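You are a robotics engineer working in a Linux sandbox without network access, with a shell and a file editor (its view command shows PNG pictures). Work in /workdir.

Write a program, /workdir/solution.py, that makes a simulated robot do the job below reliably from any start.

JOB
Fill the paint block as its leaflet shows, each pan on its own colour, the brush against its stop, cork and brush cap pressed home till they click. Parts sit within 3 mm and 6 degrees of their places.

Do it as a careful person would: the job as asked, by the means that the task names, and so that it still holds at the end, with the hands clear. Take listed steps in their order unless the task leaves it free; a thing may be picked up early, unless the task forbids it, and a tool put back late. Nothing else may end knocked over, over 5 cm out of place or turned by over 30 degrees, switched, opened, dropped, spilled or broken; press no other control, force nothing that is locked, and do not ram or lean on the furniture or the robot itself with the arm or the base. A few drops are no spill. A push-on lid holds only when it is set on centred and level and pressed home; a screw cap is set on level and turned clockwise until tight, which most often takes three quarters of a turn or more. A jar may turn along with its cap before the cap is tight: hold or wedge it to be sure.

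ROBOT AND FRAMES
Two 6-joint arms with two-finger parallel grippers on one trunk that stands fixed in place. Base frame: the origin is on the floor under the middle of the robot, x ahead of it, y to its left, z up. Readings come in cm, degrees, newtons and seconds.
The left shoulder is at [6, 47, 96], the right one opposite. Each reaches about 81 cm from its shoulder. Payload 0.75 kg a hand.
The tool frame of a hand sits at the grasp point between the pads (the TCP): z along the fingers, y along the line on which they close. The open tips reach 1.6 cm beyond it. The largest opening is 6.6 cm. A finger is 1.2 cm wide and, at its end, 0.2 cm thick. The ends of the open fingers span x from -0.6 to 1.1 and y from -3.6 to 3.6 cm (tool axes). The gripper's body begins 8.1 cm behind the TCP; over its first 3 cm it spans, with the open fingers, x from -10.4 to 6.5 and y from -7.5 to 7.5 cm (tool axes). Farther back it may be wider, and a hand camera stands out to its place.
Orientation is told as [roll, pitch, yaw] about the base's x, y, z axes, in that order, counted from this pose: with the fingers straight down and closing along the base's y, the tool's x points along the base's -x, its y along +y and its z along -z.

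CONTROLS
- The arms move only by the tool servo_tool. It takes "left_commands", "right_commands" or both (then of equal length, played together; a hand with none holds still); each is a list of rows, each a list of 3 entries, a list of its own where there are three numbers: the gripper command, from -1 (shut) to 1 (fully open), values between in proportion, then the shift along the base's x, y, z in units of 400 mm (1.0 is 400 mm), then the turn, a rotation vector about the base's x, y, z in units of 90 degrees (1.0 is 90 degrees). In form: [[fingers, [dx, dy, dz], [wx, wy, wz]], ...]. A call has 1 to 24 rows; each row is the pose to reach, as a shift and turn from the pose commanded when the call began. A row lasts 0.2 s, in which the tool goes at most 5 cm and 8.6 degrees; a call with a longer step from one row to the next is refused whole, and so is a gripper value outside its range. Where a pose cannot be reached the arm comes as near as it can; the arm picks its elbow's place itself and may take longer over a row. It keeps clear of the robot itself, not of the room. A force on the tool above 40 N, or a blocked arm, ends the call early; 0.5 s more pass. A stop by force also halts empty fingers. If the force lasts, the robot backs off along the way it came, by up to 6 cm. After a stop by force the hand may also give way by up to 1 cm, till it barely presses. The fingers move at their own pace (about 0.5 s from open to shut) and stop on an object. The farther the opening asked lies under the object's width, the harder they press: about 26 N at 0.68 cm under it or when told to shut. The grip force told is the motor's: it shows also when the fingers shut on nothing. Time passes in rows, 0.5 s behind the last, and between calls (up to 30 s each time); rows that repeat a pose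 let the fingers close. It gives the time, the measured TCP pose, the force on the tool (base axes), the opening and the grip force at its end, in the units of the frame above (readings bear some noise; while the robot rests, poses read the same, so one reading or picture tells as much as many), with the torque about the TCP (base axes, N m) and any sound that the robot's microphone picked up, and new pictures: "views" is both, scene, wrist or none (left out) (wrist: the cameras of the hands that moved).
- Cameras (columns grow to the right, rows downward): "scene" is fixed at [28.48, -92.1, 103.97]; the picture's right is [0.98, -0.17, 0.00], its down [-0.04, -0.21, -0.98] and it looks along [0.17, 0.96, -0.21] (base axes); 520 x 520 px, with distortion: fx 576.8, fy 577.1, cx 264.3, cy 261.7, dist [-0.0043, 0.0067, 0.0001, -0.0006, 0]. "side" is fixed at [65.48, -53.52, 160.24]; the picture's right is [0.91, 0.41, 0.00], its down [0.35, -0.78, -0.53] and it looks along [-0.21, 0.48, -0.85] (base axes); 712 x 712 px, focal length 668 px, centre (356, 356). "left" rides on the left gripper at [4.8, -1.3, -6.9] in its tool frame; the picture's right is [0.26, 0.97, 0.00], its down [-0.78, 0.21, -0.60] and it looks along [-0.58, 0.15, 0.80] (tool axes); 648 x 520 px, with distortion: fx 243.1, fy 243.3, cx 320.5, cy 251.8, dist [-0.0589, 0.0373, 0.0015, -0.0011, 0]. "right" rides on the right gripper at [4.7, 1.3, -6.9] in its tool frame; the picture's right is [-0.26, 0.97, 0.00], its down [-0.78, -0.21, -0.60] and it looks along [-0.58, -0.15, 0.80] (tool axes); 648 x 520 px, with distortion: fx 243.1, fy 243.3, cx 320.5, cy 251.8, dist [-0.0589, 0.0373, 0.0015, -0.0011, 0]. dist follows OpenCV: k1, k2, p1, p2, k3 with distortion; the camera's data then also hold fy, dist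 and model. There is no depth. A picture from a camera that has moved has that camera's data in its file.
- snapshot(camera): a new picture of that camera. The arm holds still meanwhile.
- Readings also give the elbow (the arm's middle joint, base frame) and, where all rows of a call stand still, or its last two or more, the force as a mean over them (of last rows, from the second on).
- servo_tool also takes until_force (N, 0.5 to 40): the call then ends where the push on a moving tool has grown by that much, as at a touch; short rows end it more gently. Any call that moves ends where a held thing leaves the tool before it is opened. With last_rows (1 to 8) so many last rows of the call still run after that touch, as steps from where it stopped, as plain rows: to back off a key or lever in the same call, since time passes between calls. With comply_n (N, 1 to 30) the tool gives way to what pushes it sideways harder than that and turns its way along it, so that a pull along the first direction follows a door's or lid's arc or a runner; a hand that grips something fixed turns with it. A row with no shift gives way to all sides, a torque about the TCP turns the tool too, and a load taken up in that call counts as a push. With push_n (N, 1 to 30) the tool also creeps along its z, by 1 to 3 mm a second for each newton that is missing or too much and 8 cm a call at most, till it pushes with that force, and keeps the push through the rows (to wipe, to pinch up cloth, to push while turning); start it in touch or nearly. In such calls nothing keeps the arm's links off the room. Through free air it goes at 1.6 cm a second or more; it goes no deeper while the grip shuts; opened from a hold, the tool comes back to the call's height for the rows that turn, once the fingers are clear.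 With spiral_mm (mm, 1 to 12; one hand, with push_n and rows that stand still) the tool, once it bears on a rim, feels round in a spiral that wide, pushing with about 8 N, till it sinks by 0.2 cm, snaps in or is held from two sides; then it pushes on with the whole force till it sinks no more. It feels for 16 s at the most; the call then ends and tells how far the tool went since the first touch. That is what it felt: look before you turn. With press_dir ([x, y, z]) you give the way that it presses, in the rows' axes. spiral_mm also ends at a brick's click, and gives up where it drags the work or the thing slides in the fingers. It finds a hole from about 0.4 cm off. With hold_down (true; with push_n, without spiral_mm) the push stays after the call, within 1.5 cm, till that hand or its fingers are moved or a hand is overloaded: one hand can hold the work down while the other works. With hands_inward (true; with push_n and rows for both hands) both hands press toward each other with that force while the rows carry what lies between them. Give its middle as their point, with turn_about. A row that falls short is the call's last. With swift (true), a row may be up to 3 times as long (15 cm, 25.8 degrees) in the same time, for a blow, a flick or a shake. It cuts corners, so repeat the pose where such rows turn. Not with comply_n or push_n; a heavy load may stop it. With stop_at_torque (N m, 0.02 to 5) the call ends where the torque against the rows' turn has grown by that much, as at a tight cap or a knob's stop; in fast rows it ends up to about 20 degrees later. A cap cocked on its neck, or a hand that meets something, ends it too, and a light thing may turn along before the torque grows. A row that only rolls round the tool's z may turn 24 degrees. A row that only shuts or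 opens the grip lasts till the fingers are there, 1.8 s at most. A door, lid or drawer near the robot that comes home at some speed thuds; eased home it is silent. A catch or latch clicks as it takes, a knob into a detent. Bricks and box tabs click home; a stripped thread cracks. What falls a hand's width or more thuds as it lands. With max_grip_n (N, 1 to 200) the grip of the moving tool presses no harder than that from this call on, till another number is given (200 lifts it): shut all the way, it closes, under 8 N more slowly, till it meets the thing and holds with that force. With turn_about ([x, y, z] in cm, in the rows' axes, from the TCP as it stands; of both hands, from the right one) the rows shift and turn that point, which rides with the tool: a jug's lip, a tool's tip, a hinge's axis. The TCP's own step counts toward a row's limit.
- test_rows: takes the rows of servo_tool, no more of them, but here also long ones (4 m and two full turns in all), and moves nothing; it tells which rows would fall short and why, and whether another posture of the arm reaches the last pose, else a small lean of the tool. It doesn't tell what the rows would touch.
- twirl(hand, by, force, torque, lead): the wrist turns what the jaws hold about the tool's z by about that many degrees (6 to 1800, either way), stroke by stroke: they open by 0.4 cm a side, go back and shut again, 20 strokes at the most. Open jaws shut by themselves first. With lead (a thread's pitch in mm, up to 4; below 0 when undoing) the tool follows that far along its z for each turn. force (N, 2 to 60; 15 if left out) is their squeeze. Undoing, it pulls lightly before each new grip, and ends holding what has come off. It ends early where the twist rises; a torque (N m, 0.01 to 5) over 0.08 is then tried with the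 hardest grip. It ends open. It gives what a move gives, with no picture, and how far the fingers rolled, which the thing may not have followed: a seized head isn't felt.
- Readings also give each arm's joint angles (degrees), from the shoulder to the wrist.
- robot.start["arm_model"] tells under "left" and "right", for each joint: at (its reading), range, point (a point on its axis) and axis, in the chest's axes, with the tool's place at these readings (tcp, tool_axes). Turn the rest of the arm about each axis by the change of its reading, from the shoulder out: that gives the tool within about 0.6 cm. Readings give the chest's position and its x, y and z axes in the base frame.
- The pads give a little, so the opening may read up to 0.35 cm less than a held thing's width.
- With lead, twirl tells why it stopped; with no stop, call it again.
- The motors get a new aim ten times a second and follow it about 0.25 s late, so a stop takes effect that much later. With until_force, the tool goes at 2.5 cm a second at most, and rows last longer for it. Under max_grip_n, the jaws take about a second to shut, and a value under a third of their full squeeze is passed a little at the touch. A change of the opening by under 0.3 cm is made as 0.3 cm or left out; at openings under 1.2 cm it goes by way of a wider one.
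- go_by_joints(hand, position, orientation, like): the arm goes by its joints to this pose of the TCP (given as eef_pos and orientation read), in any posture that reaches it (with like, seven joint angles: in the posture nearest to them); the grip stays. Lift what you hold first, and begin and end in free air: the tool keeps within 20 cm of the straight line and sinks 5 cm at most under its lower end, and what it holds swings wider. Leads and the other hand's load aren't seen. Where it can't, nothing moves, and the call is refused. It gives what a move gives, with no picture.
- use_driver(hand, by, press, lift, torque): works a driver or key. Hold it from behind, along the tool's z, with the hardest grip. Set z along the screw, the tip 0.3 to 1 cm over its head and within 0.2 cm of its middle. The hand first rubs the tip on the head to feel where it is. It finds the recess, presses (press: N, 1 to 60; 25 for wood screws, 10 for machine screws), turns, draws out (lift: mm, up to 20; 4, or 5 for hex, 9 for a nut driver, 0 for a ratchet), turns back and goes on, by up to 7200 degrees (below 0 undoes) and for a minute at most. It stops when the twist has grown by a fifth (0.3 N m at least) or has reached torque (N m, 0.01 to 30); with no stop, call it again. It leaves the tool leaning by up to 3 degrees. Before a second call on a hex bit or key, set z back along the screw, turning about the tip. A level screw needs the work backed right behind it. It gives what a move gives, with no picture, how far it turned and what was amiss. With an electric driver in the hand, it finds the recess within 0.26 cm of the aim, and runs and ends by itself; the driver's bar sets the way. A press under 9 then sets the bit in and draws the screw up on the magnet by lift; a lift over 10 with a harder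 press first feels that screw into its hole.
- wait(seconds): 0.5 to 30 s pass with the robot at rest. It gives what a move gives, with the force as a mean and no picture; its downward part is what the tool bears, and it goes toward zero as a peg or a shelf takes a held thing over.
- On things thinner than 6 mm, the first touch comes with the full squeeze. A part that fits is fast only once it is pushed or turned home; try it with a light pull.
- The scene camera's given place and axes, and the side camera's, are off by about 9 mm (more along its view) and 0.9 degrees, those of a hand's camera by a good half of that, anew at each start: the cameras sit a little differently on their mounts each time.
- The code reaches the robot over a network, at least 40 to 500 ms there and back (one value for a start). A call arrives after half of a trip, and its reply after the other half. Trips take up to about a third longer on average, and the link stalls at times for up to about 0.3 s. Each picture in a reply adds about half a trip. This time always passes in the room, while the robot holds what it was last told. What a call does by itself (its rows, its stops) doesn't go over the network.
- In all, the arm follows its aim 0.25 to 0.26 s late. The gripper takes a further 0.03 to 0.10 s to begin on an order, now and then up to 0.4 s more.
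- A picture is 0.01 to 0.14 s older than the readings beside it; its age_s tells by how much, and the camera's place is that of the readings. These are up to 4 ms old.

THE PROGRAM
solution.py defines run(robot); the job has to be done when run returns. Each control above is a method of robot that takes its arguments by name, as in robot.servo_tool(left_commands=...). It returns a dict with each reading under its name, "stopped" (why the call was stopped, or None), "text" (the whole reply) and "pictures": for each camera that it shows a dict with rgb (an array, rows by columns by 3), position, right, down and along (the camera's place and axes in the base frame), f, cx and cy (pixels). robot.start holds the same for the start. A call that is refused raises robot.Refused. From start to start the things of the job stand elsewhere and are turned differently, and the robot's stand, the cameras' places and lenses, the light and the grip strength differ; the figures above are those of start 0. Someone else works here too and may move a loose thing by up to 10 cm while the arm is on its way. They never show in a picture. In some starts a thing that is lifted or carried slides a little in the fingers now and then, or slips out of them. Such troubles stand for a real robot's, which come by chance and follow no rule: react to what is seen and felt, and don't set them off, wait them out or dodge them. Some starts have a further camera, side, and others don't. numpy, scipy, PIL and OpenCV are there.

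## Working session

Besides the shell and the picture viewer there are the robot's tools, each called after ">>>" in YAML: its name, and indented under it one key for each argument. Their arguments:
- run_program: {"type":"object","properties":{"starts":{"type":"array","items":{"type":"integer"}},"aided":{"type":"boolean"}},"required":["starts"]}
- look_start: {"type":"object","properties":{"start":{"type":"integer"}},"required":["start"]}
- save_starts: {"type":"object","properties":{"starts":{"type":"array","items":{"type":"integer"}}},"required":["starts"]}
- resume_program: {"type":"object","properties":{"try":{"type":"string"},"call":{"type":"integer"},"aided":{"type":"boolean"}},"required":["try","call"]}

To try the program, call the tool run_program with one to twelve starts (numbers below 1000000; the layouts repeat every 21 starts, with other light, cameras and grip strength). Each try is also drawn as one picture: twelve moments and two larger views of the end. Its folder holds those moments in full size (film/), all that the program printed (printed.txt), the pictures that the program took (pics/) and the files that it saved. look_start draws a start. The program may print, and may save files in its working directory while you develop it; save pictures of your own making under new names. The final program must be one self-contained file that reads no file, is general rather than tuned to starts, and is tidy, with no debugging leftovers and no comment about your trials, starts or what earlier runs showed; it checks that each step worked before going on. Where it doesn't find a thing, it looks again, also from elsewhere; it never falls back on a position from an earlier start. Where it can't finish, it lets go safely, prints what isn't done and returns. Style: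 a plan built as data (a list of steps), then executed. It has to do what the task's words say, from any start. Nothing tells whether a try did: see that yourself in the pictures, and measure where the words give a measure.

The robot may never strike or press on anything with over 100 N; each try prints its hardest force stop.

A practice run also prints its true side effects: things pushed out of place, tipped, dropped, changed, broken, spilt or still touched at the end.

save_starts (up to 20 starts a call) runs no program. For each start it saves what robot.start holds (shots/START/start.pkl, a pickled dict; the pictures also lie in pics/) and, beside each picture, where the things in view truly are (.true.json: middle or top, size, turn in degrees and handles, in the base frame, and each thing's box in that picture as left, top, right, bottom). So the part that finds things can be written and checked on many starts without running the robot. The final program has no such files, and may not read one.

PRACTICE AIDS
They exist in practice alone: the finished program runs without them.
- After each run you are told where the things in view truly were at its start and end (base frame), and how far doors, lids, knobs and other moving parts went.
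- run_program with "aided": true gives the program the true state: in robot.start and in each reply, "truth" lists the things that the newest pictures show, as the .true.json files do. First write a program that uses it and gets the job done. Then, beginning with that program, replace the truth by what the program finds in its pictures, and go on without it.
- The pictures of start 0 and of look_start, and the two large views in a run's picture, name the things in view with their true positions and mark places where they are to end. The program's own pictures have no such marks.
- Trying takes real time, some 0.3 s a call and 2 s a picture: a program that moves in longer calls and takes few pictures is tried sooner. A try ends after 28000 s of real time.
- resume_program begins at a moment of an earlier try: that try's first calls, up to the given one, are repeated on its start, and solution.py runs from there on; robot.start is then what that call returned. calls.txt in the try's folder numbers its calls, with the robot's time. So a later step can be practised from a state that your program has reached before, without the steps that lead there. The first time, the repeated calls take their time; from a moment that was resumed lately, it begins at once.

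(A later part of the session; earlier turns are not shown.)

```bash
cd /workdir && cat src/a_*.py src/b_*.py src/c_*.py
```

```text
import copy

import cv2
import numpy as np
from scipy.linalg import block_diag
from scipy.optimize import linear_sum_assignment
from scipy.spatial.transform import Rotation

inv = np.linalg.inv
norm = np.linalg.norm
AHEAD, LEFT, UP = np.eye(3)


# ---------------------------------------------------------------- geometry (cm, radians)

def unit(v):
    return np.asarray(v, float) / np.maximum(norm(v, axis=-1, keepdims=True), 1e-12)


def turn(vector):
    return cv2.Rodrigues(np.asarray(vector, float))[0]


def turn_vector(rotation):
    return Rotation.from_matrix(rotation[:3, :3]).as_rotvec()


def frame(rotation=np.eye(3), origin=(0, 0, 0)):
    pose = np.eye(4)
    pose[:3, :3] = rotation
    pose[:3, 3] = origin
    return pose


def flat(x, y, z, yaw=0.0):
    return frame(turn(UP * yaw), (x, y, z))


def shifted(poses, shift):
    return frame(origin=shift) @ poses


def carry(pose, points):
    return np.asarray(points, float) @ pose[:3, :3].T + pose[:3, 3]


def nudged(pose, step):
    """The pose after a shift and a turn about its origin, both in the parent's axes."""
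    return frame(turn(step[3:]) @ pose[:3, :3], pose[:3, 3] + step[:3])


def gap(pose, other):
    """The step that nudges `pose` onto `other`."""
    return np.r_[other[:3, 3] - pose[:3, 3], turn_vector(other[:3, :3] @ pose[:3, :3].T)]


def heading(vector):
    return np.arctan2(vector[1], vector[0])


def along(angle):
    return np.array([np.cos(angle), np.sin(angle), 0.0])


def wrap(angle):
    return (angle + np.pi) % (2 * np.pi) - np.pi


def angle_between(a, b):
    return np.arccos(np.clip(unit(a) @ unit(b), -1, 1))


def swing(a, b):
    """The smallest rotation that takes direction a to direction b."""
    return turn(unit(np.cross(a, b)) * angle_between(a, b))


def ring(count):
    angles = np.arange(count) * 2 * np.pi / count
    return np.c_[np.cos(angles), np.sin(angles), np.zeros(count)]


def box_corners(low, high):
    return np.array([[x, y, z] for x in (low[0], high[0]) for y in (low[1], high[1])
                     for z in (low[2], high[2])], float)


def upright(matrix):
    """The rotation nearest to a matrix."""
    u, _, v = np.linalg.svd(matrix)
    return u @ v


def tilt(pose):
    return angle_between(pose[:3, 2], UP)
# ---------------------------------------------------------------- the kit, as its leaflet shows it

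TABLE = 74.0
BLOCK_HALF = np.array([10.0, 8.2])
BLOCK_HEIGHT = 1.6
WELL_DEPTH = 0.7

# Colours as they look where the table's cloth looks like CLOTH.
CLOTH = np.array([160.0, 183.0, 200.0])
WOOD = np.array([250.0, 205.0, 140.0])
WHITE = np.array([280.0, 277.0, 270.0])
PAINT = {"red": (232, 83, 77), "orange": (280, 175, 105), "yellow": (280, 250, 105),
         "blue": (103, 135, 215), "purple": (146, 98, 185), "pink": (280, 197, 216),
         "black": (90, 87, 86), "brown": (159, 115, 88), "green": (114, 177, 103)}
COLOURS = dict(PAINT, cloth=CLOTH, dish=(240, 236, 226), pot=(65, 125, 116), cork=(238, 187, 112),
               brush=(146, 146, 90), ferrule=(225, 222, 220), bristles=(180, 110, 72), cap=(245, 210, 105))
DARKEST = {"cloth": 0.5, "dish": 0.6, "pot": 0.25, "brush": 0.6, "ferrule": 0.55, "bristles": 0.55, "cap": 0.4}
LENIENCE = {"ferrule": 0.5, "bristles": 0.7, "cap": 0.6}

# Round parts stand on a foot (radius, height); rods lie on their side (radius, length).
SIZES = dict({name: (1.4, 1.6) for name in PAINT}, dish=(2.4, 1.8), pot=(2.0, 4.2), cork=(2.0, 2.2),
             brush=(0.65, 12.6), cap=(0.65, 4.2))
RODS = ("brush", "cap")
LYING = {"brush": 1.3, "cap": 0.65}                     # their axes' heights: on the rest, on the table

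# Wells in the block's frame, whose origin is the middle of its top: x, y, radius.
WELLS = {name: (1.6 - 4.4 * (i % 3), 5.6 - 4.4 * (i // 3), 1.45) for i, name in enumerate(PAINT)}
WELLS.update(dish=(6.6, -1.6, 2.45), pot=(6.6, 5.0, 2.05))

# The brush's bed along the block's edge: its stop and its two pairs of pegs.
BED = -6.7
FITTINGS = [box_corners((-7.2, BED - 0.8, 0), (-6.6, BED + 0.8, 1.0))] + [
    box_corners((x - 0.3, BED - 1.1, 0), (x + 0.3, BED + 1.1, 0.62)) for x in (-4.8, 4.8)]

# Where each part belongs. The brush's x points to its tip, the cap's to its closed end.
HOMES = {name: flat(x, y, -WELL_DEPTH) for name, (x, y, _) in WELLS.items()}
HOMES.update(cork=shifted(HOMES["pot"], UP * 3.24), brush=flat(-0.3, BED, 0.65), cap=flat(4.5, BED, 0.65))
# ---------------------------------------------------------------- pictures and edge fitting

class View:
    """A picture with its lens, its camera's pose and a mask of what is hidden in it."""

    def __init__(self, data):
        self.rgb = np.asarray(data["rgb"], np.float32)
        self.smooth = cv2.GaussianBlur(self.rgb, (0, 0), 0.7)
        self.focal = np.array([data["f"], data.get("fy", data["f"])])
        self.centre = np.array([data["cx"], data["cy"]])
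        self.dist = np.array(data.get("dist", np.zeros(5)), float)
        self.pose = frame(upright(np.array([data["right"], data["down"], data["along"]]).T), data["position"])
        self.hidden = np.zeros(self.rgb.shape[:2], np.uint8)

    def tints(self):
        """The same view with light and shade taken out."""
        view = copy.copy(self)
        view.rgb, view.smooth = [600 * (image + 5) / (image + 5).sum(-1, keepdims=True)
                                 for image in (self.rgb, self.smooth)]
        return view

    def project(self, points):
        """Pixels of points given in the camera's frame."""
        xy = np.clip(points[..., :2] / np.maximum(points[..., 2:], 0.3), -2.5, 2.5)
        x, y = xy[..., 0], xy[..., 1]
        k1, k2, p1, p2, k3 = self.dist
        r2 = x * x + y * y
        radial = 1 + r2 * (k1 + r2 * (k2 + r2 * k3))
        bent = np.stack([x * radial + 2 * p1 * x * y + p2 * (r2 + 2 * x * x),
                         y * radial + 2 * p2 * x * y + p1 * (r2 + 2 * y * y)], -1)
        return bent * self.focal + self.centre

    def pixels(self, world_points):
        return self.project(carry(inv(self.pose), world_points))

    def clear(self, pixels, mask=None):
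        """Which pixels lie inside the picture and are not hidden."""
        height, width = self.hidden.shape
        u, v = np.rint(pixels[..., 0]).astype(int), np.rint(pixels[..., 1]).astype(int)
        inside = (u > 2) & (u < width - 3) & (v > 2) & (v < height - 3)
        hidden = self.hidden if mask is None else self.hidden | mask
        return inside & (hidden[np.clip(v, 0, height - 1), np.clip(u, 0, width - 1)] == 0)

    def cover(self, hulls, margin=3):
        """A mask of the convex bodies whose corners are given in the camera's frame."""
        mask = np.zeros_like(self.hidden)
        for points in hulls:
            if (points[:, 2] > 0.5).any():
                outline = cv2.convexHull(np.rint(self.project(points)).astype(np.int32))
                cv2.fillConvexPoly(mask, outline, 1)
        return cv2.dilate(mask, np.ones((2 * margin + 1,) * 2, np.uint8))

    def from_above(self, low, high, height, step):
        """The plane at `height` as a map (rows along x, columns along y), and where it was seen."""
        x, y = np.meshgrid(np.arange(low[0], high[0], step), np.arange(low[1], high[1], step), indexing="ij")
        pixels = self.pixels(np.stack([x, y, np.full(x.shape, height)], -1))
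        return sample(self.smooth, pixels), self.clear(pixels)


def sample(image, pixels):
    grid = pixels.astype(np.float32).reshape(len(pixels), -1, 2)
    values = cv2.remap(image, grid, None, cv2.INTER_LINEAR, borderMode=cv2.BORDER_REPLICATE)
    return values.reshape(pixels.shape[:-1] + image.shape[2:])


# An edge table has one row for each point on a body's outline: the point, the outline's direction,
# a direction across it, and the way the colour changes going across (zeros where any change will do).

def edges(points, tangents, across, change):
    return np.hstack([np.broadcast_to(part, np.shape(points))
                      for part in (points, tangents, across, unit(change))])


def circle_edges(centre, radius, change, count=32, across=None):
    out = ring(count)
    return edges(centre + radius * out, np.cross(UP, out), out if across is None else across, change)


def line_edges(start, end, across, change, count):
    share = (np.arange(count)[:, None] + 0.5) / count
    start, end = np.asarray(start, float), np.asarray(end, float)
    return edges(start + (end - start) * share, unit(end - start), across, change)


def drawn(view, pose, table):
    """Where an edge table falls in the picture: pixels and normals."""
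    points = carry(pose, table[:, :3])
    pixels = view.project(points)
    tangents = unit(view.project(points + 0.01 * table[:, 3:6] @ pose[:3, :3].T) - pixels)
    across = view.project(points + 0.01 * table[:, 6:9] @ pose[:3, :3].T) - pixels
    normals = np.c_[-tangents[:, 1], tangents[:, 0]]
    return pixels, normals * np.where((normals * across).sum(1) < 0, -1, 1)[:, None]


def strength(slopes, change):
    """How well colour slopes (..., point, rgb) agree with the expected changes."""
    return np.where(change.any(1), (slopes * change).sum(-1), norm(slopes, axis=-1))


def find_edges(view, pixels, normals, change, reach):
    """The offset along each normal of the best edge within reach, and whether there is one."""
    offsets = np.arange(-reach - 1, reach + 1.01, 0.5)
    profile = sample(view.smooth, pixels + normals * offsets[:, None, None])
    slope = strength(profile[2:] - profile[:-2], change)
    middle = offsets[2:-2, None]
    peaks = (slope[1:-1] >= slope[:-2]) & (slope[1:-1] > slope[2:]) & (slope[1:-1] > 6)
    merit = peaks * np.minimum(slope[1:-1], 40) * np.exp(-(middle / reach) ** 2)
    best, each = merit.argmax(0), np.arange(len(pixels))
    before, peak, after = slope[best, each], slope[best + 1, each], slope[best + 2, each]
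    between = 0.25 * (before - after) / np.minimum(before - 2 * peak + after, -1e-6)
    return middle[best, 0] + np.clip(between, -0.5, 0.5), peaks[best, each]


def best_of(view, poses, table, mask=None, blur=1.5):
    """The pose (camera's frame) among `poses` at which the picture shows the edges best."""
    image = cv2.GaussianBlur(view.rgb, (0, 0), blur)
    normals = drawn(view, poses[len(poses) // 2], table)[1]
    pixels = view.project(table[:, :3] @ poses[:, :3, :3].transpose(0, 2, 1) + poses[:, None, :3, 3])
    slopes = sample(image, pixels + blur * normals) - sample(image, pixels - blur * normals)
    merit = np.clip(strength(slopes, table[:, 9:]), -15, 45) - 5
    return poses[(merit * view.clear(pixels, mask)).sum(1).argmax()]


class Fit:
    """A body's pose in a camera's frame, fitted to the edges of a picture.

    `outline` gives the edge table for an eye at a point of the body's frame. `spread` has a column
    for each way in which the body may lie off `expected`, as long as its usual amount.
    """

    def __init__(self, view, outline, expected, spread, reaches, start=None, mask=None):
        self.pose = expected if start is None else start
        self.covariance = spread @ spread.T
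        self.sought, self.shown = 0, 0.0                # the outline's points in view, as a number and a share
        self.share = self.loose_share = 0.0             # the share of those with an edge right on them, or near
        amounts = np.linalg.lstsq(spread, gap(expected, self.pose), rcond=None)[0]
        for reach in reaches:
            table = outline(inv(self.pose)[:3, 3])
            pixels, normals = drawn(view, self.pose, table)
            shown = view.clear(pixels, mask)
            if shown.sum() < 10:
                self.share = self.loose_share = 0.0
                return
            self.sought, self.shown = shown.sum(), shown.mean()
            table, pixels, normals = table[shown], pixels[shown], normals[shown]
            offsets, found = find_edges(view, pixels, normals, table[:, 9:], reach)
            marks = pixels + normals * offsets[:, None]

            def misses(a):
                pose = nudged(expected, spread @ a)
                return ((view.project(carry(pose, table[:, :3])) - marks) * normals).sum(1)

            for _ in range(3):
                miss = misses(amounts)
                slopes = np.array([(misses(amounts + 0.01 * e) - miss) / 0.01 for e in np.eye(len(amounts))])
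                noise = 0.2 * reach
                weights = found / (noise ** 2 + miss ** 2) / 2
                normal = (slopes * weights) @ slopes.T + np.eye(len(amounts))
                amounts = amounts - np.linalg.solve(normal, (slopes * weights) @ miss + amounts)
            self.pose = nudged(expected, spread @ amounts)
            self.share, self.loose_share = [np.mean(found & (abs(misses(amounts)) < most)) for most in (0.8, 1.6)]
            self.covariance = spread @ inv(normal) @ spread.T


def spread_of(axes, shifts, turns):
    """Freedom to shift along and turn about the columns of `axes` (cm and degrees)."""
    spread = np.zeros((6, 6))
    spread[:3, :3] = axes * shifts
    spread[3:, 3:] = axes * np.radians(turns)
    return spread


def swept(pose, axes, reaches, steps):
    """The pose shifted over a grid along the columns of `axes`."""
    lines = [np.arange(-np.ceil(r / s), np.ceil(r / s) + 1) * s for r, s in zip(reaches, steps)]
    shifts = np.stack(np.meshgrid(*lines), -1).reshape(-1, len(lines)) @ axes.T
    poses = np.tile(pose, (len(shifts), 1, 1))
    poses[:, :3, 3] += shifts
    return poses


# ---------------------------------------------------------------- outlines

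BRIGHTER = np.ones(3)
ANY = np.zeros(3)


def finger_corners(opening):
    """For each finger: a point up its back, the two corners of its tip, a point up its far edge."""
    corners = np.array([[1.26, 1.12, -0.84], [0.76, 0.06, 1.66], [-0.24, 0.01, 1.56], [-1.62, 0.38, -2.44]])
    return [(corners + (0, opening / 2, 0)) * (1, side, 1) for side in (-1, 1)]


def finger_outline(opening):
    table = []
    for side, (back, near, far, edge) in zip((-1, 1), finger_corners(opening)):
        table += [line_edges(back, near + 0.08 * (back - near), (1, 0, 1), BRIGHTER, 20),
                  line_edges(near + 0.15 * (far - near), far + 0.15 * (near - far), (0, -side, 1), BRIGHTER, 10),
                  line_edges(far + 0.05 * (edge - far), edge, (-1, -side, 0), BRIGHTER, 20)]
    return np.vstack(table)


def block_outline(eye, filled=()):
    """The block's top, with its empty wells and the low parts that sit in the others."""
    corners = np.array([[-1, -1, 0], [1, -1, 0], [1, 1, 0], [-1, 1, 0]]) * np.r_[BLOCK_HALF, 0]
    table = [line_edges(a, b, np.cross(b - a, UP), (-1, -0.3, 0.2), 40)
             for a, b in zip(corners, np.roll(corners, -1, 0))]
    for name, (x, y, radius) in WELLS.items():
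        centre, foot = np.array([x, y, 0]), HOMES[name][:3, 3]
        if name in filled:
            if name != "pot":
                table.append(round_outline(name, eye - foot)[:40 if name in PAINT else 48:2] + np.r_[foot, [0] * 9])
            continue
        rim = circle_edges(centre, radius - 0.015, BRIGHTER, int(20 * radius))
        table.append(rim[((eye - rim[:, :3]) * rim[:, 6:9]).sum(1) < 0])
        if name in PAINT:
            spot = circle_edges(centre - 0.68 * UP, 0.97, 0.9 * WOOD - PAINT[name], 16)
            exits = spot[:, :3] + (eye - spot[:, :3]) * 0.68 / (eye[2] + 0.68)
            table.append(spot[norm(exits - centre, axis=1) < radius - 0.2])
    return np.vstack(table)


def facing(table, eye, least):
    """The rows of a ring of edges where the wall faces the eye (or, for `least` below 0, away from it)."""
    lean = (unit(table[:, :3] * (1, 1, 0)) * unit(eye - table[:, :3])).sum(1)
    return table[lean > least] if least > 0 else table[lean < -least]


def round_outline(name, eye, sunk=False):
    """The edges of a round part, in a frame at the middle of its foot."""
    if name in PAINT:
        paint = WHITE - PAINT[name]
        table = [circle_edges(1.6 * UP, 1.265, paint, 40),
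                 facing(circle_edges(1.6 * UP, 1.405, (-0.5, -0.5, -0.6), 32), eye, -0.05),
                 facing(circle_edges(1.42 * UP, 1.4, paint, 32, UP), eye, 0.25)]
        if not sunk:
            table.append(facing(circle_edges(0.75 * UP, 1.4, -paint, 48, UP), eye, 0.25))
    elif name == "dish":
        table = [circle_edges(1.8 * UP, 2.09, BRIGHTER, 48), circle_edges(1.8 * UP, 2.4, -BRIGHTER, 48)]
    elif name == "pot":
        table = [circle_edges(4.2 * UP, 1.7, BRIGHTER, 64),
                 facing(circle_edges(4.2 * UP, 2.0, ANY, 24), eye, -0.05)]
    else:
        table = [facing(circle_edges(2.2 * UP, 1.99, ANY, 64), eye, -0.02),
                 facing(circle_edges(2.2 * UP, 1.99, -BRIGHTER, 32), eye, 0.2),
                 facing(circle_edges(1.1 * UP, 1.99, ANY, 48, UP), eye, 0.2)]
    return np.vstack(table)


def flank_edges(profile, eye, change):
    """The two sides of a body turned about x from a profile of (x, radius) points."""
    towards, table = unit(eye * (0, 1, 1)), []
    for (x0, r0), (x1, r1) in zip(profile[:-1], profile[1:]):
        slope = (r1 - r0) / (x1 - x0)
        cosine = (r0 + slope * (eye[0] - x0)) / norm(eye[1:])
        for side in (-1, 1) if abs(cosine) < 1 else ():
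            out = cosine * towards + side * np.sqrt(1 - cosine ** 2) * np.cross(AHEAD, towards)
            table.append(line_edges(x0 * AHEAD + r0 * out, x1 * AHEAD + r1 * out, out - slope * AHEAD,
                                    change, int(np.ceil(3 * np.hypot(x1 - x0, r1 - r0)))))
    return np.vstack(table + [np.zeros((0, 12))])


def hoop_edges(x, radius, eye, change, count, side=1):
    """The half of a hoop about x that is turned to the eye (side 1) or away from it (side -1)."""
    towards, angles = side * unit(eye * (0, 1, 1)), np.linspace(-1, 1, count)[:, None]
    out = np.cos(angles) * towards + np.sin(angles) * np.cross(AHEAD, towards)
    return edges(x * AHEAD + radius * out, np.cross(AHEAD, out), AHEAD, change)


def dome_edges(x, radius, eye, change, end):
    """The outline of a half ball at x that closes the end (1 or -1) of a rod."""
    sight = unit(eye - x * AHEAD)
    side, angles = unit(np.cross(AHEAD, sight)), np.linspace(-1.2, 1.2, 10)[:, None]
    out = np.cos(angles) * end * np.cross(sight, side) + np.sin(angles) * side
    return edges(x * AHEAD + radius * out, np.cross(sight, out), out, change)


def brush_outline(eye, capped=False):
    """The brush, in a frame at its middle with x toward its tip."""
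    table = [flank_edges([(-5.65, 0.64), (2.8, 0.64)], eye, ANY), dome_edges(-5.65, 0.64, eye, ANY, -1)]
    if not capped:
        table += [flank_edges([(4.25, 0.37), (4.9, 0.38), (5.5, 0.29), (6.15, 0.1)], eye, (0, 0.7, 1)),
                  hoop_edges(2.8, 0.5 if eye[0] > 2.8 else 0.65, eye, (0.5, 0.5, 1), 8),
                  hoop_edges(4.2, 0.39 if eye[0] > 4.2 else 0.48, eye, (-0.3, -1, -1), 8)]
    return np.vstack(table)


def cap_outline(eye):
    """The cap, in a frame at its middle with x toward its closed end."""
    table = [flank_edges([(-2.05, 0.65), (1.9, 0.65)], eye, (-0.5, -0.3, 1))] * 2
    for end, radius in ((-1, 0.65), (1, 0.55)):
        table.append(hoop_edges(2.1 * end, radius, eye, end * np.array([-0.5, -0.3, 1]), 10,
                                -1 if end * eye[0] > 2.1 else 1))
    return np.vstack(table)


def part_outline(name, eye):
    if name in RODS:
        return brush_outline(eye) if name == "brush" else cap_outline(eye)
    return round_outline(name, eye)
```

```bash
cd /workdir && cat src/d_*.py src/e_*.py
```

```text
# ---------------------------------------------------------------- the arms

JOINTS = [0, 1, 3, 4, 5, 6]
FINGERS_DOWN = np.diag([-1.0, 1.0, -1.0])
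PLAY = np.radians([0.15, 0.85, 0.5, 0.3, 0.4, 0.3])     # half of each joint's friction band
SAG = np.radians([0.0, -0.15, -1.2, 0.0, 0.0, 0.0])     # where the middle of that band usually lies
STIFFNESS = 100 * np.array([43, 265, 227, 10.4, 37.1, 10.4])    # of each joint, N cm per radian
SPAN = 60.6                                             # from the shoulder to the wrist, stretched out
WRIST, TIP = np.array([0.0, 0.0, -20.0]), np.array([0.25, 0.0, 1.6])    # in the tool's frame
OPEN = 6.6


class Trouble(Exception):
    """A step did not come out as meant."""


def tool_at(tip, bearing, pitch):
    """The tool with its fingertips at a point, leaning by `pitch` so that they point along `bearing`."""
    rotation = turn(UP * bearing) @ turn(-LEFT * pitch) @ FINGERS_DOWN
    return frame(rotation, tip - rotation @ TIP)


class Chain:
    """An arm's kinematics as its motors read them."""

    def __init__(self, start, side):
        model = start["arm_model"][side]
        chest = frame(np.array(start["chest axes"]).T, start["chest position"])
        self.home = np.radians(model["at"])[JOINTS]
        self.range = np.radians(model["range"])[JOINTS]
        self.points = carry(chest, model["point"])[JOINTS]
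        self.axes = unit(np.array(model["axis"])[JOINTS] @ chest[:3, :3].T)
        self.tool = chest @ frame(upright(np.array(model["tool_axes"]).T), model["tcp"])
        self.shoulder = self.points[1]

    def links(self, joints):
        links = [np.eye(4)]
        for axis, point, angle in zip(self.axes, self.points, joints - self.home):
            rotation = turn(axis * angle)
            links.append(links[-1] @ frame(rotation, point - rotation @ point))
        return np.array(links)

    def pose(self, joints):
        return self.links(joints)[-1] @ self.tool

    def motion(self, joints):
        """The tool's pose, and the step that it makes for each joint's turn."""
        links = self.links(joints)
        tool = links[-1] @ self.tool
        axes = np.einsum("nij,nj->ni", links[:-1, :3, :3], self.axes)
        points = np.einsum("nij,nj->ni", links[:-1, :3, :3], self.points) + links[:-1, :3, 3]
        return tool, np.hstack([np.cross(axes, tool[:3, 3] - points), axes]).T

    def solve(self, pose, joints):
        """The joint angles near `joints` that give this pose, or None."""
        for _ in range(40):
            tool, jacobian = self.motion(joints)
            step = np.linalg.lstsq(jacobian, gap(tool, pose), rcond=None)[0]
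            joints = joints + step * min(1.0, 0.3 / max(abs(step).max(), 1e-9))
            if abs(step).max() < 1e-4:
                return joints
        return None

    def posture(self, pose):
        """The elbow-up joint angles for a pose, or None."""
        bearing = heading(carry(pose, WRIST) - self.shoulder)
        roll = wrap(bearing + np.pi / 2 - heading(pose[:3, 1]))
        joints = self.solve(pose, np.array([bearing, 0.8, 1.0, 0.0, 1.1, roll]))
        return None if joints is None else wrap(joints)

    def allows(self, joints):
        margin = np.radians([5, 0.5, 5, 5, 5, 5])
        return (joints is not None and joints[4] > 0.2
                and ((self.range[:, 0] + margin < joints) & (joints < self.range[:, 1] - margin)).all())


class Arm:
    """One arm. Its poses are true ones: readings corrected by what its camera has shown."""

    def __init__(self, robot, side):
        self.robot, self.side = robot, side
        self.chain = Chain(robot.start, side)
        self.errors = np.zeros(18)                      # of the joints, at the tool, at the shoulder
        self.joints = self.aim = self.chain.home
        self.sag = SAG
        self.width = OPEN
        self.reply = robot.start
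        self.mount = self.drawn_mount = inv(self.chain.tool) @ View(robot.start["pictures"][side]).pose
        self.cloth = CLOTH                              # as its camera last showed it
        self.part, self.held = None, None               # what it holds, and that part's pose in the tool's frame
        self.parked = self.clicked = False

    def reading(self, name):
        return self.reply[f"{self.side}_{name}"]

    def footing(self, errors):
        shoulder = frame(origin=self.chain.shoulder)
        return nudged(shoulder, errors[12:]) @ inv(shoulder)

    def pose_at(self, joints, errors=None):
        errors = self.errors if errors is None else errors
        return self.footing(errors) @ self.chain.pose(joints + errors[:6]) @ nudged(np.eye(4), errors[6:12])

    @property
    def pose(self):
        return self.pose_at(self.joints)

    def bearing(self, point):
        return heading(point - self.chain.shoulder)

    def spare(self, poses):
        """How much farther the wrist could go with ease; under the shoulder's height, its joint ends sooner."""
        wrist = inv(nudged(np.eye(4), self.errors[6:12])) @ np.r_[WRIST, 1]
        line = (poses @ wrist)[..., :3] - self.chain.shoulder - self.errors[12:15]
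        return SPAN * np.cos(np.maximum(0.23, 0.2 - np.arcsin(unit(line)[..., 2]))) - norm(line, axis=-1)

    def lean_for(self, points):
        """About how many degrees the tool has to lean outward to reach the table at these points."""
        leans, shoulder = np.arange(0, 61, 5), self.chain.shoulder
        tools = np.array([tool_at((shoulder[0] + 66, shoulder[1], TABLE + 1.5), 0, lean) for lean in np.radians(leans)])
        return np.interp(norm(points[..., :2] - shoulder[:2], axis=-1), 66 + self.spare(tools), leans, right=90)

    def within_reach(self, pose):
        """The pose, drawn toward the shoulder as far as need be."""
        return shifted(pose, along(self.bearing(carry(pose, WRIST))) * min(0.0, self.spare(pose) + 0.5))

    def joints_for(self, pose, near=None):
        """Readings at which the tool truly has this pose, or None."""
        if self.spare(pose) < -1.3:
            return None
        bare = inv(self.footing(self.errors)) @ pose @ inv(nudged(np.eye(4), self.errors[6:12]))
        joints = self.chain.posture(bare) if near is None else self.chain.solve(bare, near + self.errors[:6])
        return joints - self.errors[:6] if self.chain.allows(joints) else None

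    def through(self, poses, joints=None):
        """Joint angles that lead through the poses, one after the other."""
        path = [self.joints if joints is None else joints]
        for pose in poses:
            path.append(self.joints_for(pose, path[-1]))
            if path[-1] is None:
                raise Trouble(f"the {self.side} arm can't reach there")
        return path[1:]

    def line(self, goal, step, joints=None):
        """Joint angles along a straight line to the goal."""
        start = self.pose if joints is None else self.pose_at(joints)
        whole = gap(start, goal)
        count = int(np.ceil(max(norm(whole[:3]) / step, norm(whole[3:]) / (0.04 * step), 1)))
        return self.through([nudged(start, whole * k / count) for k in range(1, count + 1)], joints)

    def aims_for(self, path):
        """Aims that lead each joint by its friction, so that the arm itself keeps to the path."""
        aims, joints, lead = [self.aim], self.joints, self.aim - self.joints
        for goal in path:
            moves = abs(goal - joints) > np.radians(0.05)
            lead = np.where(moves, self.sag + PLAY * np.sign(goal - joints), lead)
            joints = np.where(moves, goal, joints)
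            last, step = aims[-1], joints + lead - aims[-1]
            way = gap(self.chain.pose(last), self.chain.pose(last + step))
            count = int(np.ceil(max(norm(way[:3]) / 4.6, norm(way[3:]) / 0.135, 1e-3)))
            aims += [last + step * k / count for k in range(1, count + 1)]
        return aims[1:]

    def commands(self, aims):
        origin = self.chain.pose(self.aim)
        steps = [gap(origin, self.chain.pose(aim)) for aim in aims]
        return {f"{self.side}_commands": [[float(self.width / OPEN * 2 - 1), (step[:3] / 40).tolist(),
                                           (step[3:] / (np.pi / 2)).tolist()] for step in steps]}

    def follow(self, path, rest=1, look=False):
        """Runs along joint angles, and takes a picture at the end if asked to."""
        before, aims = ([self.joints] + path)[max(len(path) - 3, 0)], self.aims_for(path)
        aims += aims[-1:] * rest
        self.parked = False
        while aims:
            batch, aims = aims[:24], aims[24:]
            reply = self.robot.servo_tool(**self.commands(batch), views="wrist" if look and not aims else "none")
            self.note(reply, batch[-1])
            if reply["stopped"]:
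                raise Trouble(f"the {self.side} arm stopped: {reply['stopped']}")
        self.learn(path[-1] - before)

    def note(self, reply, aim):
        self.reply = reply
        self.clicked |= any(sound in reply["text"] for sound in ("snap", "click"))
        rotation = Rotation.from_euler("xyz", self.reading("orientation"), degrees=True).as_matrix()
        rough = np.radians(self.reading("joint angles"))[JOINTS]
        fine = self.chain.solve(frame(rotation @ FINGERS_DOWN, self.reading("eef_pos")), rough)
        self.joints = rough if fine is None else fine
        self.aim = self.joints + self.sag if reply["stopped"] else aim

    def learn(self, meant):
        """Follows the middle of each joint's friction band, which shifts with posture and load."""
        lead = self.aim - self.joints
        trust = np.clip(abs(meant) / np.radians(1.5), 0.0, 0.5)
        self.sag = self.sag + trust * (lead - PLAY * np.sign(meant) - self.sag)
        self.sag = self.sag + 0.7 * (np.clip(self.sag, lead - PLAY, lead + PLAY) - self.sag)

    def move(self, goal, step, **options):
        self.follow(self.line(goal, step), **options)

    def descend(self, goal, pause):
        """Comes down on a pose, with a pause at a height over it to set the aim right."""
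        above = shifted(goal, UP * pause)
        self.move(above, 0.6)
        if norm(gap(self.pose, above)[:2]) > 0.3:
            self.move(above, 0.3)
        self.move(goal, 0.35)

    def lift(self, height, **options):
        pose = self.pose
        first = self.line(self.within_reach(shifted(pose, UP * min(height, 1.0))), 0.5)
        self.follow(first + self.line(self.within_reach(shifted(pose, UP * height)), 1.5, first[-1]), **options)

    def grip(self, width, **options):
        """Sets the fingers and tells the opening that they come to."""
        self.width = min(width, OPEN)
        self.follow([self.joints], rest=3, **options)
        return self.reading("grip_width")

    def aims_to_press(self, force):
        """Aims that go past where the joints are by as much as the force at the fingertips bends them."""
        tool, jacobian = self.chain.motion(self.joints)
        goal = self.joints + self.sag + np.r_[force, np.cross(tool[:3, :3] @ TIP, force)] @ jacobian / STIFFNESS
        return [self.aim + (goal - self.aim) * min(1, k / 6) for k in range(1, 9)]


def press(forces):
    """Lets each arm press with about its force (N, base axes) from where it is."""
    aims = {arm: arm.aims_to_press(force) for arm, force in forces.items()}
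    commands = {key: rows for arm in forces for key, rows in arm.commands(aims[arm]).items()}
    reply = next(iter(forces)).robot.servo_tool(**commands, views="none")
    for arm in forces:
        arm.note(reply, aims[arm][-1])
# ---------------------------------------------------------------- seeing with the hands' cameras

# How far an arm's errors usually go; the waist makes up for part of the forearm's roll.
ERROR_SPREAD = np.diag(np.r_[np.radians([0.45, 0.4, 0.4, 3.5, 1.6, 1.8]), [0.12] * 3, np.radians([0.3, 0.3, 0.5]),
                             [0.4, 0.4, 0.2], np.radians([0.4, 0.4, 0.1])])
ERROR_SPREAD[0, 3] = -0.3 * ERROR_SPREAD[3, 3]


def find_mount(arm, view):
    """Fits the place of the hand's camera to the fingers' outline."""
    expected, table = inv(arm.drawn_mount), finger_outline(arm.reading("grip_width"))
    start = best_of(view, swept(expected, np.eye(3), [1.5, 1.5, 2.2], [0.12, 0.12, 0.25]), table)
    fit = Fit(view, lambda eye: table, expected, spread_of(np.eye(3), [0.5, 0.5, 0.7], [0.3] * 3),
              [5, 3, 2, 2], start)
    return inv(fit.pose), fit.share


def settle(view):
    """Sets a hand's picture at its true pose, as far as that is known by now."""
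    view.tool = view.arm.pose_at(view.joints)
    view.pose = view.tool @ view.arm.mount


def hand_view(arm):
    """The picture that came with the arm's last reply, set at its true pose, with the fingers masked."""
    view = View(arm.reply["pictures"][arm.side])
    joints = arm.chain.solve(view.pose @ inv(arm.drawn_mount), arm.joints)
    view.arm, view.joints = arm, arm.joints if joints is None else joints
    settle(view)
    for corners in finger_corners(arm.reading("grip_width")):
        back, near, far, edge = view.project(carry(inv(arm.mount), corners))
        polygon = np.array([near + unit(back - near) * 900, near, far, far + unit(edge - far) * 900])
        cv2.fillPoly(view.hidden, [np.rint(polygon).astype(np.int32)], 1)
    view.hidden = cv2.dilate(view.hidden, np.ones((7, 7), np.uint8))
    return view


class Survey:
    """A Kalman filter over both arms' errors and the block's place (x, y, yaw)."""

    def __init__(self, arms, place):
        self.arms, self.place = arms, np.array(place, float)
        self.covariance = block_diag(*[ERROR_SPREAD @ ERROR_SPREAD.T] * len(arms), np.diag([3, 3, 0.2]) ** 2)

    @property
    def block(self):
        return block_at(self.place)

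    def loosen(self, cm):
        """The block may have been shifted by about this much."""
        self.covariance[-3:, -3:] += np.diag([cm, cm, cm / 8]) ** 2

    def update(self, view, fit):
        arm = view.arm
        first = 18 * self.arms.index(arm)
        used = np.r_[first:first + 18, -3:0]
        prior = np.concatenate([a.errors for a in self.arms] + [self.place])
        noise = fit.covariance + np.diag([0.01] * 3 + [0.001] * 3) ** 2

        def miss(state):
            camera = arm.pose_at(view.joints, state[first:first + 18]) @ arm.mount
            return gap(fit.pose, inv(camera) @ block_at(state[-3:]))

        state = prior
        for _ in range(3):
            now, slopes = miss(state), np.zeros((6, len(state)))
            slopes[:, used] = np.array([(miss(state + 1e-4 * e) - now) / 1e-4 for e in np.eye(len(state))[used]]).T
            surprise = -now - slopes @ (prior - state)
            weight = inv(slopes @ self.covariance @ slopes.T + noise)
            gain = self.covariance @ slopes.T @ weight
            state = prior + gain @ surprise
        self.covariance = self.covariance - gain @ slopes @ self.covariance
        for each, errors in zip(self.arms, state[:-3].reshape(-1, 18)):
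            each.errors = errors
        self.place = state[-3:]
        settle(view)


def block_at(place):
    return flat(place[0], place[1], TABLE + BLOCK_HEIGHT, place[2])
```

```bash
cd /workdir && cat src/f_*.py src/g_*.py
```

```text
# ---------------------------------------------------------------- finding things on the table

BENCH_LOW, BENCH_HIGH = np.array([34.0, -62.0]), np.array([84.0, 48.0])


def spot_block(view):
    """The middle and the yaw (to a half turn) of the best block-sized patch of bare wood in a picture."""
    step = 0.5
    picture, seen = view.from_above(BENCH_LOW, BENCH_HIGH, TABLE + BLOCK_HEIGHT, step)
    warmth = (picture[..., 0] - picture[..., 2]) / (picture[..., 0] + picture[..., 2] + 1)
    wooden = (np.clip((warmth - 0.12) / 0.06, -1, 1) * seen).astype(np.float32)
    cells = np.stack(np.meshgrid(*[np.arange(-32, 33) * step] * 2, indexing="ij"), -1)
    best = []
    for yaw in np.radians(np.arange(0, 180, 6)):
        beyond = (abs(cells @ turn(UP * yaw)[:2, :2]) - BLOCK_HALF).max(-1)
        merit = cv2.filter2D(wooden, -1, 1.0 * (beyond < 0) - 0.7 * ((beyond > 0) & (beyond < 2.5)),
                             borderType=cv2.BORDER_CONSTANT)
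        cell = np.unravel_index(merit.argmax(), merit.shape)
        best.append((merit[cell], *(BENCH_LOW + step * np.array(cell)), yaw))
    return np.array(max(best)[1:])


def fit_block(view, block, filled=(), mask=None, slack=1.0):
    """The block's outline fitted to a picture, looked for within `slack` cm of where it is thought to be."""
    def outline(eye):
        return block_outline(eye, filled)

    expected = inv(view.pose) @ block
    table, rough = outline(inv(expected)[:3, 3]), slack > 1.5
    poses = np.vstack([swept(expected @ flat(0, 0, 0, yaw), expected[:3, :2], [slack] * 2, [slack / 7] * 2)
                       for yaw in np.radians([-8, -4, 0, 4, 8] if rough else [0])])
    start = best_of(view, poses, table, mask, 2.5 if rough else 1.5)
    return Fit(view, outline, start, spread_of(np.eye(3), [2] * 3, [5] * 3),
               [12, 10, 8, 6, 4, 3, 2, 2] if rough else [5, 4, 3, 2, 2], mask=mask)


def search_block(views, filled=()):
    """The picture and the fit that show the block best, or None."""
    found = []
    for view in views:
        place = spot_block(view)
        for quarter in range(4):
            fit = fit_block(view, block_at(place + (0, 0, quarter * np.pi / 2)), filled, slack=2.0)
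            if fit.loose_share > 0.85 and fit.sought > 180 and tilt(view.pose @ fit.pose) < 0.25:
                found.append((fit.sought * fit.share ** 4, view, fit))
    return max(found, key=lambda entry: entry[0])[1:] if found else None


def place_of(pose):
    return np.array([pose[0, 3], pose[1, 3], heading(pose[:3, 0])])


def cloth_colour(view, usual):
    """The cloth's colour in a picture, which tells its exposure and cast; `usual` if too little shows."""
    picture, seen = view.from_above(BENCH_LOW, BENCH_HIGH, TABLE, 0.5)
    colours = picture[seen] + 1
    hues = np.log(colours[:, :2] / colours[:, 2:]) - np.log(CLOTH[:2] / CLOTH[2])
    like = (abs(hues) < (0.19, 0.1)).all(1) & (colours[:, 2] > 80)
    for _ in range(3):
        if like.sum() < 100:
            return usual
        like = norm(hues - np.median(hues[like], axis=0), axis=1) < 0.05
    return np.median(colours[like], axis=0)


def colour_gap(seen, name, cloth):
    """How far colours lie from one of the kit's, in usual amounts, allowing for light and shade."""
    shades = np.geomspace(DARKEST.get(name, 0.8), 1.15, 8)[:, None]
    expected = np.log(np.minimum(shades * COLOURS[name] * cloth / CLOTH, 255) + 20).astype(np.float32)
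    seen = np.log(np.asarray(seen, np.float32) + 20)
    squares = (seen ** 2).sum(-1)[..., None] - 2 * seen @ expected.T + (expected ** 2).sum(1)
    return np.sqrt(np.maximum(squares.min(-1), 0)) / 0.12


def read_colours(view):
    """Gives a picture its cloth's colour and a mask of the bare cloth."""
    view.cloth = view.arm.cloth = cloth_colour(view, view.arm.cloth)
    view.bare = (colour_gap(view.smooth, "cloth", view.cloth) < 0.75).astype(np.uint8)


def spot_part(view, name, height, count=3):
    """Poses on the table at which a patch has the part's colour and shape, the best first."""
    step, (radius, length) = 0.25, SIZES[name]
    low = np.maximum(BENCH_LOW, view.pose[:2, 3] - 30)
    high = np.minimum(BENCH_HIGH, view.pose[:2, 3] + 34)
    picture, seen = view.from_above(low, high, height + (0 if name in RODS else length), step)
    like = (np.exp(-colour_gap(picture, name, view.cloth) ** 2 / 2) * seen).astype(np.float32)
    cells = np.stack(np.meshgrid(*[np.arange(-26, 27) * step] * 2, indexing="ij"), -1)
    yaws = np.radians(np.arange(0, 180, 10)) if name in RODS else [0.0]
    merits = []
    for yaw in yaws:
        if name in RODS:
            beyond = (abs(cells @ turn(UP * yaw)[:2, :2]) - (min(length / 2, 4.5), radius)).max(-1)
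        else:
            beyond = norm(cells, axis=-1) - radius + 0.15
        inside, around = beyond < 0, (beyond > 0.5) & (beyond < 1.3)
        merits.append(cv2.filter2D(like, -1, inside / inside.sum() - around / around.sum(),
                                   borderType=cv2.BORDER_CONSTANT))
    merits, poses = np.array(merits), []
    for _ in range(count):
        k, i, j = np.unravel_index(merits.argmax(), merits.shape)
        if merits[k, i, j] > 0.15:
            pose = flat(low[0] + step * i, low[1] + step * j, height, yaws[k])
            poses += [pose @ flat(0, 0, 0, end) @ flat(1.8, 0, 0) for end in (0, np.pi)] if name == "brush" else [pose]
        merits[:, max(i - 12, 0):i + 13, max(j - 12, 0):j + 13] = 0
    return poses


def fit_part(view, name, pose, shifts, turns, sweep, axes=None, outline=None):
    """A part fitted near `pose`. It may shift and turn along and about `axes` (its own if left out)."""
    outline = outline or (lambda eye: part_outline(name, eye))
    view = view.tints() if name == "cap" else view
    expected = inv(view.pose) @ pose
    axes = expected[:3, :3] if axes is None else view.pose[:3, :3].T @ axes
    yaws = np.radians([-6, -3, 0, 3, 6]) if name in RODS and turns[2] > 3 else [0]
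    steps = np.maximum(np.array(sweep) / 9, 0.1)
    poses = np.vstack([swept(expected @ flat(0, 0, 0, yaw), axes, sweep, steps) for yaw in yaws])
    start = best_of(view, poses, outline(inv(expected)[:3, 3]))
    fit = Fit(view, outline, expected, spread_of(axes, shifts, turns), [4, 3, 2, 2], start)
    fit.world = view.pose @ fit.pose
    return fit


def strip(start, end):
    """Points along a rod."""
    return np.array([[x, y, 0] for x in np.linspace(start, end, 8) for y in (-0.15, 0, 0.15)])


def patches(name):
    """Points of a part that show one colour, by the colour's name."""
    radius, height = SIZES[name]
    if name == "brush":
        return {"brush": strip(-5.3, 2.3), "ferrule": strip(3.2, 3.8), "bristles": strip(4.6, 5.3)}
    if name == "cap":
        return {"cap": strip(-1.5, 1.5)}
    radii = [radius - 0.15] * 2 if name == "dish" else [0.35 * radius, 0.65 * radius]
    return {name: np.vstack([ring(12) * r for r in radii]) + height * UP}


def colour_at(view, points):
    pixels = view.pixels(points)
    shown = view.clear(pixels)
    return np.median(sample(view.rgb, pixels)[shown], axis=0) if shown.mean() > 0.3 else None


def colour_merit(view, name, pose):
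    """How well the picture shows the part's colours at this pose, from 0 to 1."""
    gaps = []
    for patch, points in patches(name).items():
        colour = colour_at(view, carry(pose, points))
        gaps.append(2.0 if colour is None else colour_gap(colour, patch, view.cloth) * LENIENCE.get(patch, 1.0))
    return float(np.exp(-np.sum(np.square(gaps)) / 5))


def body_points(name, margin=0.0):
    """Points that span a part, in its own frame."""
    radius, length = SIZES[name]
    if name in RODS:
        hoop = (radius + margin) * ring(8)[:, [2, 0, 1]]
        return np.vstack([hoop + x * AHEAD for x in np.linspace(-length / 2 - margin, length / 2 + margin, int(length))])
    return np.vstack([(radius + margin) * ring(12) + z * UP for z in (0, length + margin)])


def bare_around(view, name, pose):
    """The share of bare cloth in a band round a part's image."""
    inner, outer = [view.cover([carry(inv(view.pose) @ pose, body_points(name, margin))], 0) for margin in (0.3, 0.9)]
    band = (outer > inner) & (view.hidden == 0)
    return view.bare[band].mean() if band.any() else 0.0


def fit_lying(view, name, pose, sweep):
    """A part fitted as it stands or lies, with a merit from 0 to 1."""
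    pose = flat(*pose[:2, 3], TABLE + LYING.get(name, 0.0), heading(pose[:3, 0]))
    fit = fit_part(view, name, pose, [1, 1, {"brush": 0.3, "cap": 0.04}.get(name, 0.15)],
                   [0.01, 1, 6] if name in RODS else [1, 1, 0.01], [sweep, sweep, 0])
    fit.merit = fit.share * min(1.0, fit.shown / 0.85) * colour_merit(view, name, fit.world)
    if fit.merit > 0.1:
        fit.merit *= min(1.0, 0.2 + bare_around(view, name, fit.world) / (0.3 if name == "brush" else 0.85))
    return fit


def fit_seated(view, name, pose):
    """A part fitted as it sits on the block, perhaps aslant, with a merit from 0 to 1."""
    if name in RODS:
        fit = fit_part(view, name, pose, [0.6, 0.4, 0.3], [0.01, 3, 4], [1.2, 0.8, 0])
    else:
        fit = fit_part(view, name, pose, [0.3] * 3, [10, 10, 0.01], [0.8] * 3,
                       outline=lambda eye: round_outline(name, eye, sunk=True))
    fit.merit = fit.share * colour_merit(view, name, fit.world)
    return fit


def is_home(miss):
    return norm(miss[:2, 3]) < 0.3 and abs(miss[2, 3]) < 0.25 and tilt(miss) < np.radians(4)


def shows_mouth(view, pose):
    """Whether the end of the cap at its -x, which faces the camera, is dark inside."""
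    face = colour_at(view, carry(pose, 0.25 * ring(8)[:, [2, 0, 1]] - 2.1 * AHEAD))
    side = colour_at(view, carry(pose, strip(-1.5, 1.5)))
    if face is None or side is None:
        raise Trouble("the cap's end is hidden")
    return face.sum() < 0.17 * side.sum()


def shows(view, name, pose):
    """Whether a picture should show a part at this pose, whole and near enough."""
    points = carry(pose, np.vstack(list(patches(name).values())))
    return view.clear(view.pixels(points)).all() and norm(pose[:3, 3] - view.pose[:3, 3]) < 40


def find_parts(views, names, vacant):
    """Poses of the named parts that these pictures show, at places which `vacant` allows."""
    sites, poses, merits = [], {}, {}
    for name in names:
        height, sweep = TABLE + LYING.get(name, 0.0), {"pot": 2.0, "dish": 1.2, "brush": 1.2}.get(name, 0.7)
        fits = [fit_lying(view, name, pose, sweep) for view in views
                for pose in spot_part(view, name, height) if vacant(pose[:3, 3])]
        for fit in sorted(fits, key=lambda fit: -fit.merit)[:10]:
            site = next((k for k, point in enumerate(sites) if norm(point - fit.world[:2, 3]) < 2), len(sites))
            if fit.merit < 0.25 or (name, site) in poses or not vacant(fit.world[:3, 3]):
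                continue
            sites[site:site + 1] = [fit.world[:2, 3]]
            others = [fit_lying(view, name, fit.world, 1.0).merit for view in views if shows(view, name, fit.world)]
            best = sorted(others + [fit.merit], reverse=True)[:4]
            poses[name, site], merits[name, site] = fit.world, np.sum(best) / (len(best) + 0.5)
    table = np.array([[merits.get((name, site), 0.0) for site in range(len(sites) + 1)] for name in names])
    return {names[i]: poses[names[i], site] for i, site in zip(*linear_sum_assignment(-table)) if table[i, site] > 0.25}
# ---------------------------------------------------------------- a map of the table

CELL = 0.25
MAP_LOW, MAP_HIGH = np.array([20.0, -70.0]), np.array([92.0, 56.0])
MAP = np.stack(np.meshgrid(*map(np.arange, MAP_LOW, MAP_HIGH, [CELL] * 2), [TABLE], indexing="ij"), -1)[:, :, 0]
CLUTTER = 2.5                                           # the height taken for whatever is not known
LEAFLET_SLOPE = 2.3


def cells(points):
    index = np.clip(np.rint((points[..., :2] - MAP_LOW) / CELL), 0, np.array(MAP.shape[:2]) - 1).astype(np.int32)
    return index[..., 0], index[..., 1]


def disc(radius):
    return cv2.getStructuringElement(cv2.MORPH_ELLIPSE, (2 * round(radius / CELL) + 1,) * 2)


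def grown(layer, radius):
    return cv2.dilate(layer.astype(np.float32), disc(radius))


def room_in(free):
    """How far each cell is from the nearest one that is not free."""
    return cv2.distanceTransform(free.astype(np.uint8), cv2.DIST_L2, 5) * CELL


def relief_of(bodies):
    """The heights over the table of convex bodies, each given by points that span it."""
    heights = np.zeros(MAP.shape[:2], np.float32)
    for points in sorted(bodies, key=lambda points: points[:, 2].max()):
        outline = cv2.convexHull(np.stack(cells(points)[::-1], -1))
        cv2.fillConvexPoly(heights, outline, float(points[:, 2].max() - TABLE))
    return heights


def headroom(relief, tools, points):
    """How far the lowest of a hand's points stays above a relief, for each of the tool's poses."""
    world = points @ np.swapaxes(tools[..., :3, :3], -1, -2) + tools[..., None, :3, 3]
    return (world[..., 2] - TABLE - relief[cells(world)]).min(-1)


def paper_white(colours, cloth):
    ratios = np.log((colours + 1) / np.minimum(COLOURS["dish"] * cloth / CLOTH, 255))
    return (np.ptp(ratios, axis=-1) < 0.12) & (ratios.mean(-1) > -0.45)


class Bench:
    """Where the table's cloth is free of everything but the kit, and how high the other things stand."""

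    def __init__(self, views, kit):
        seen, bare, white = np.zeros((3,) + MAP.shape[:2])
        for view in views:
            pixels = view.pixels(MAP)
            shown = view.clear(pixels) & (norm(MAP - view.pose[:3, 3], axis=-1) < 48)
            seen += shown
            bare += shown * sample(view.bare.astype(np.float32), pixels)
            white += shown * paper_white(sample(view.smooth, pixels), view.cloth)
        kit = relief_of(kit)
        paper = (white > 0.4 * seen) & (grown(kit, 0.5) == 0)
        _, labels, stats, _ = cv2.connectedComponentsWithStats(
            cv2.morphologyEx(paper.astype(np.uint8), cv2.MORPH_OPEN, disc(0.5)))
        paper = (stats[:, cv2.CC_STAT_WIDTH] * CELL > 12)[labels] & (labels > 0) & (MAP[..., 0] > 50)
        self.leaflet = np.maximum.accumulate(paper).cumsum(0).astype(np.float32) * CELL * LEAFLET_SLOPE
        cloth = (bare > 0.3 * seen) | (grown(kit, 1.5) > 0) | (grown(kit, 3.0) > CLUTTER)
        self.cloth = (cv2.morphologyEx(cloth.astype(np.uint8), cv2.MORPH_CLOSE, disc(0.75)) > 0) & (self.leaflet == 0)
        self.front = np.percentile(MAP[..., 0][bare > 0.5 * seen + 0.5], 1)
        self.cloth &= MAP[..., 0] > self.front
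        self.clutter = ~self.cloth & (MAP[..., 0] > self.front + 1.5)


def hand_points(opening, margin=0.0):
    """Points on the fingers, the gripper's body and its cameras, in the tool's frame."""
    points = []
    for rise in (0, 0.4, 0.8, 1.3, 2, 3, 4.5, 6.5):
        xs = np.linspace(-0.24 - 0.35 * rise - margin, 0.76 + 0.2 * rise + margin, 4)
        ys = opening / 2 + np.array([0, 0.25 + 0.42 * rise + margin])
        points += [(x, side * y, TIP[2] - rise) for x in xs for y in ys for side in (-1, 1)]
    points += [(x, y, -7.8 + margin) for x in (-3.5, 0, 3.5) for y in np.linspace(-7.5, 7.5, 7)]
    points += [(x, y, z + margin) for y in (-2.5, 0, 2.5)
               for x, z in ((-10.7 - margin, -11), (-10.7 - margin, -7.8), (-7, -7.8), (5.3, -6.2), (6.5, -7.8))]
    return np.array(points)


def crowding(tools, relief, opening):
    """A cost for each of the tool's poses that grows as the hand comes near other things; endless if they touch."""
    return sum(np.where(headroom(relief, tools, hand_points(opening, margin)) < -0.3, cost, 0.0)
               for margin, cost in ((0.2, np.inf), (0.55, 12.0), (1.0, 4.0)))


def cheapest(arm, tools, costs, relief, opening, reserve=0.0):
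    """Of these poses of the tool, the cheapest that the arm reaches with its hand clear: its cost and index."""
    costs = np.where(arm.spare(tools) > reserve, costs + crowding(tools, relief, opening), np.inf)
    reached = (k for k in np.argsort(costs) if costs[k] < np.inf and arm.joints_for(tools[k]) is not None)
    best = next(reached, None)
    return (np.inf, None) if best is None else (costs[best], best)
```

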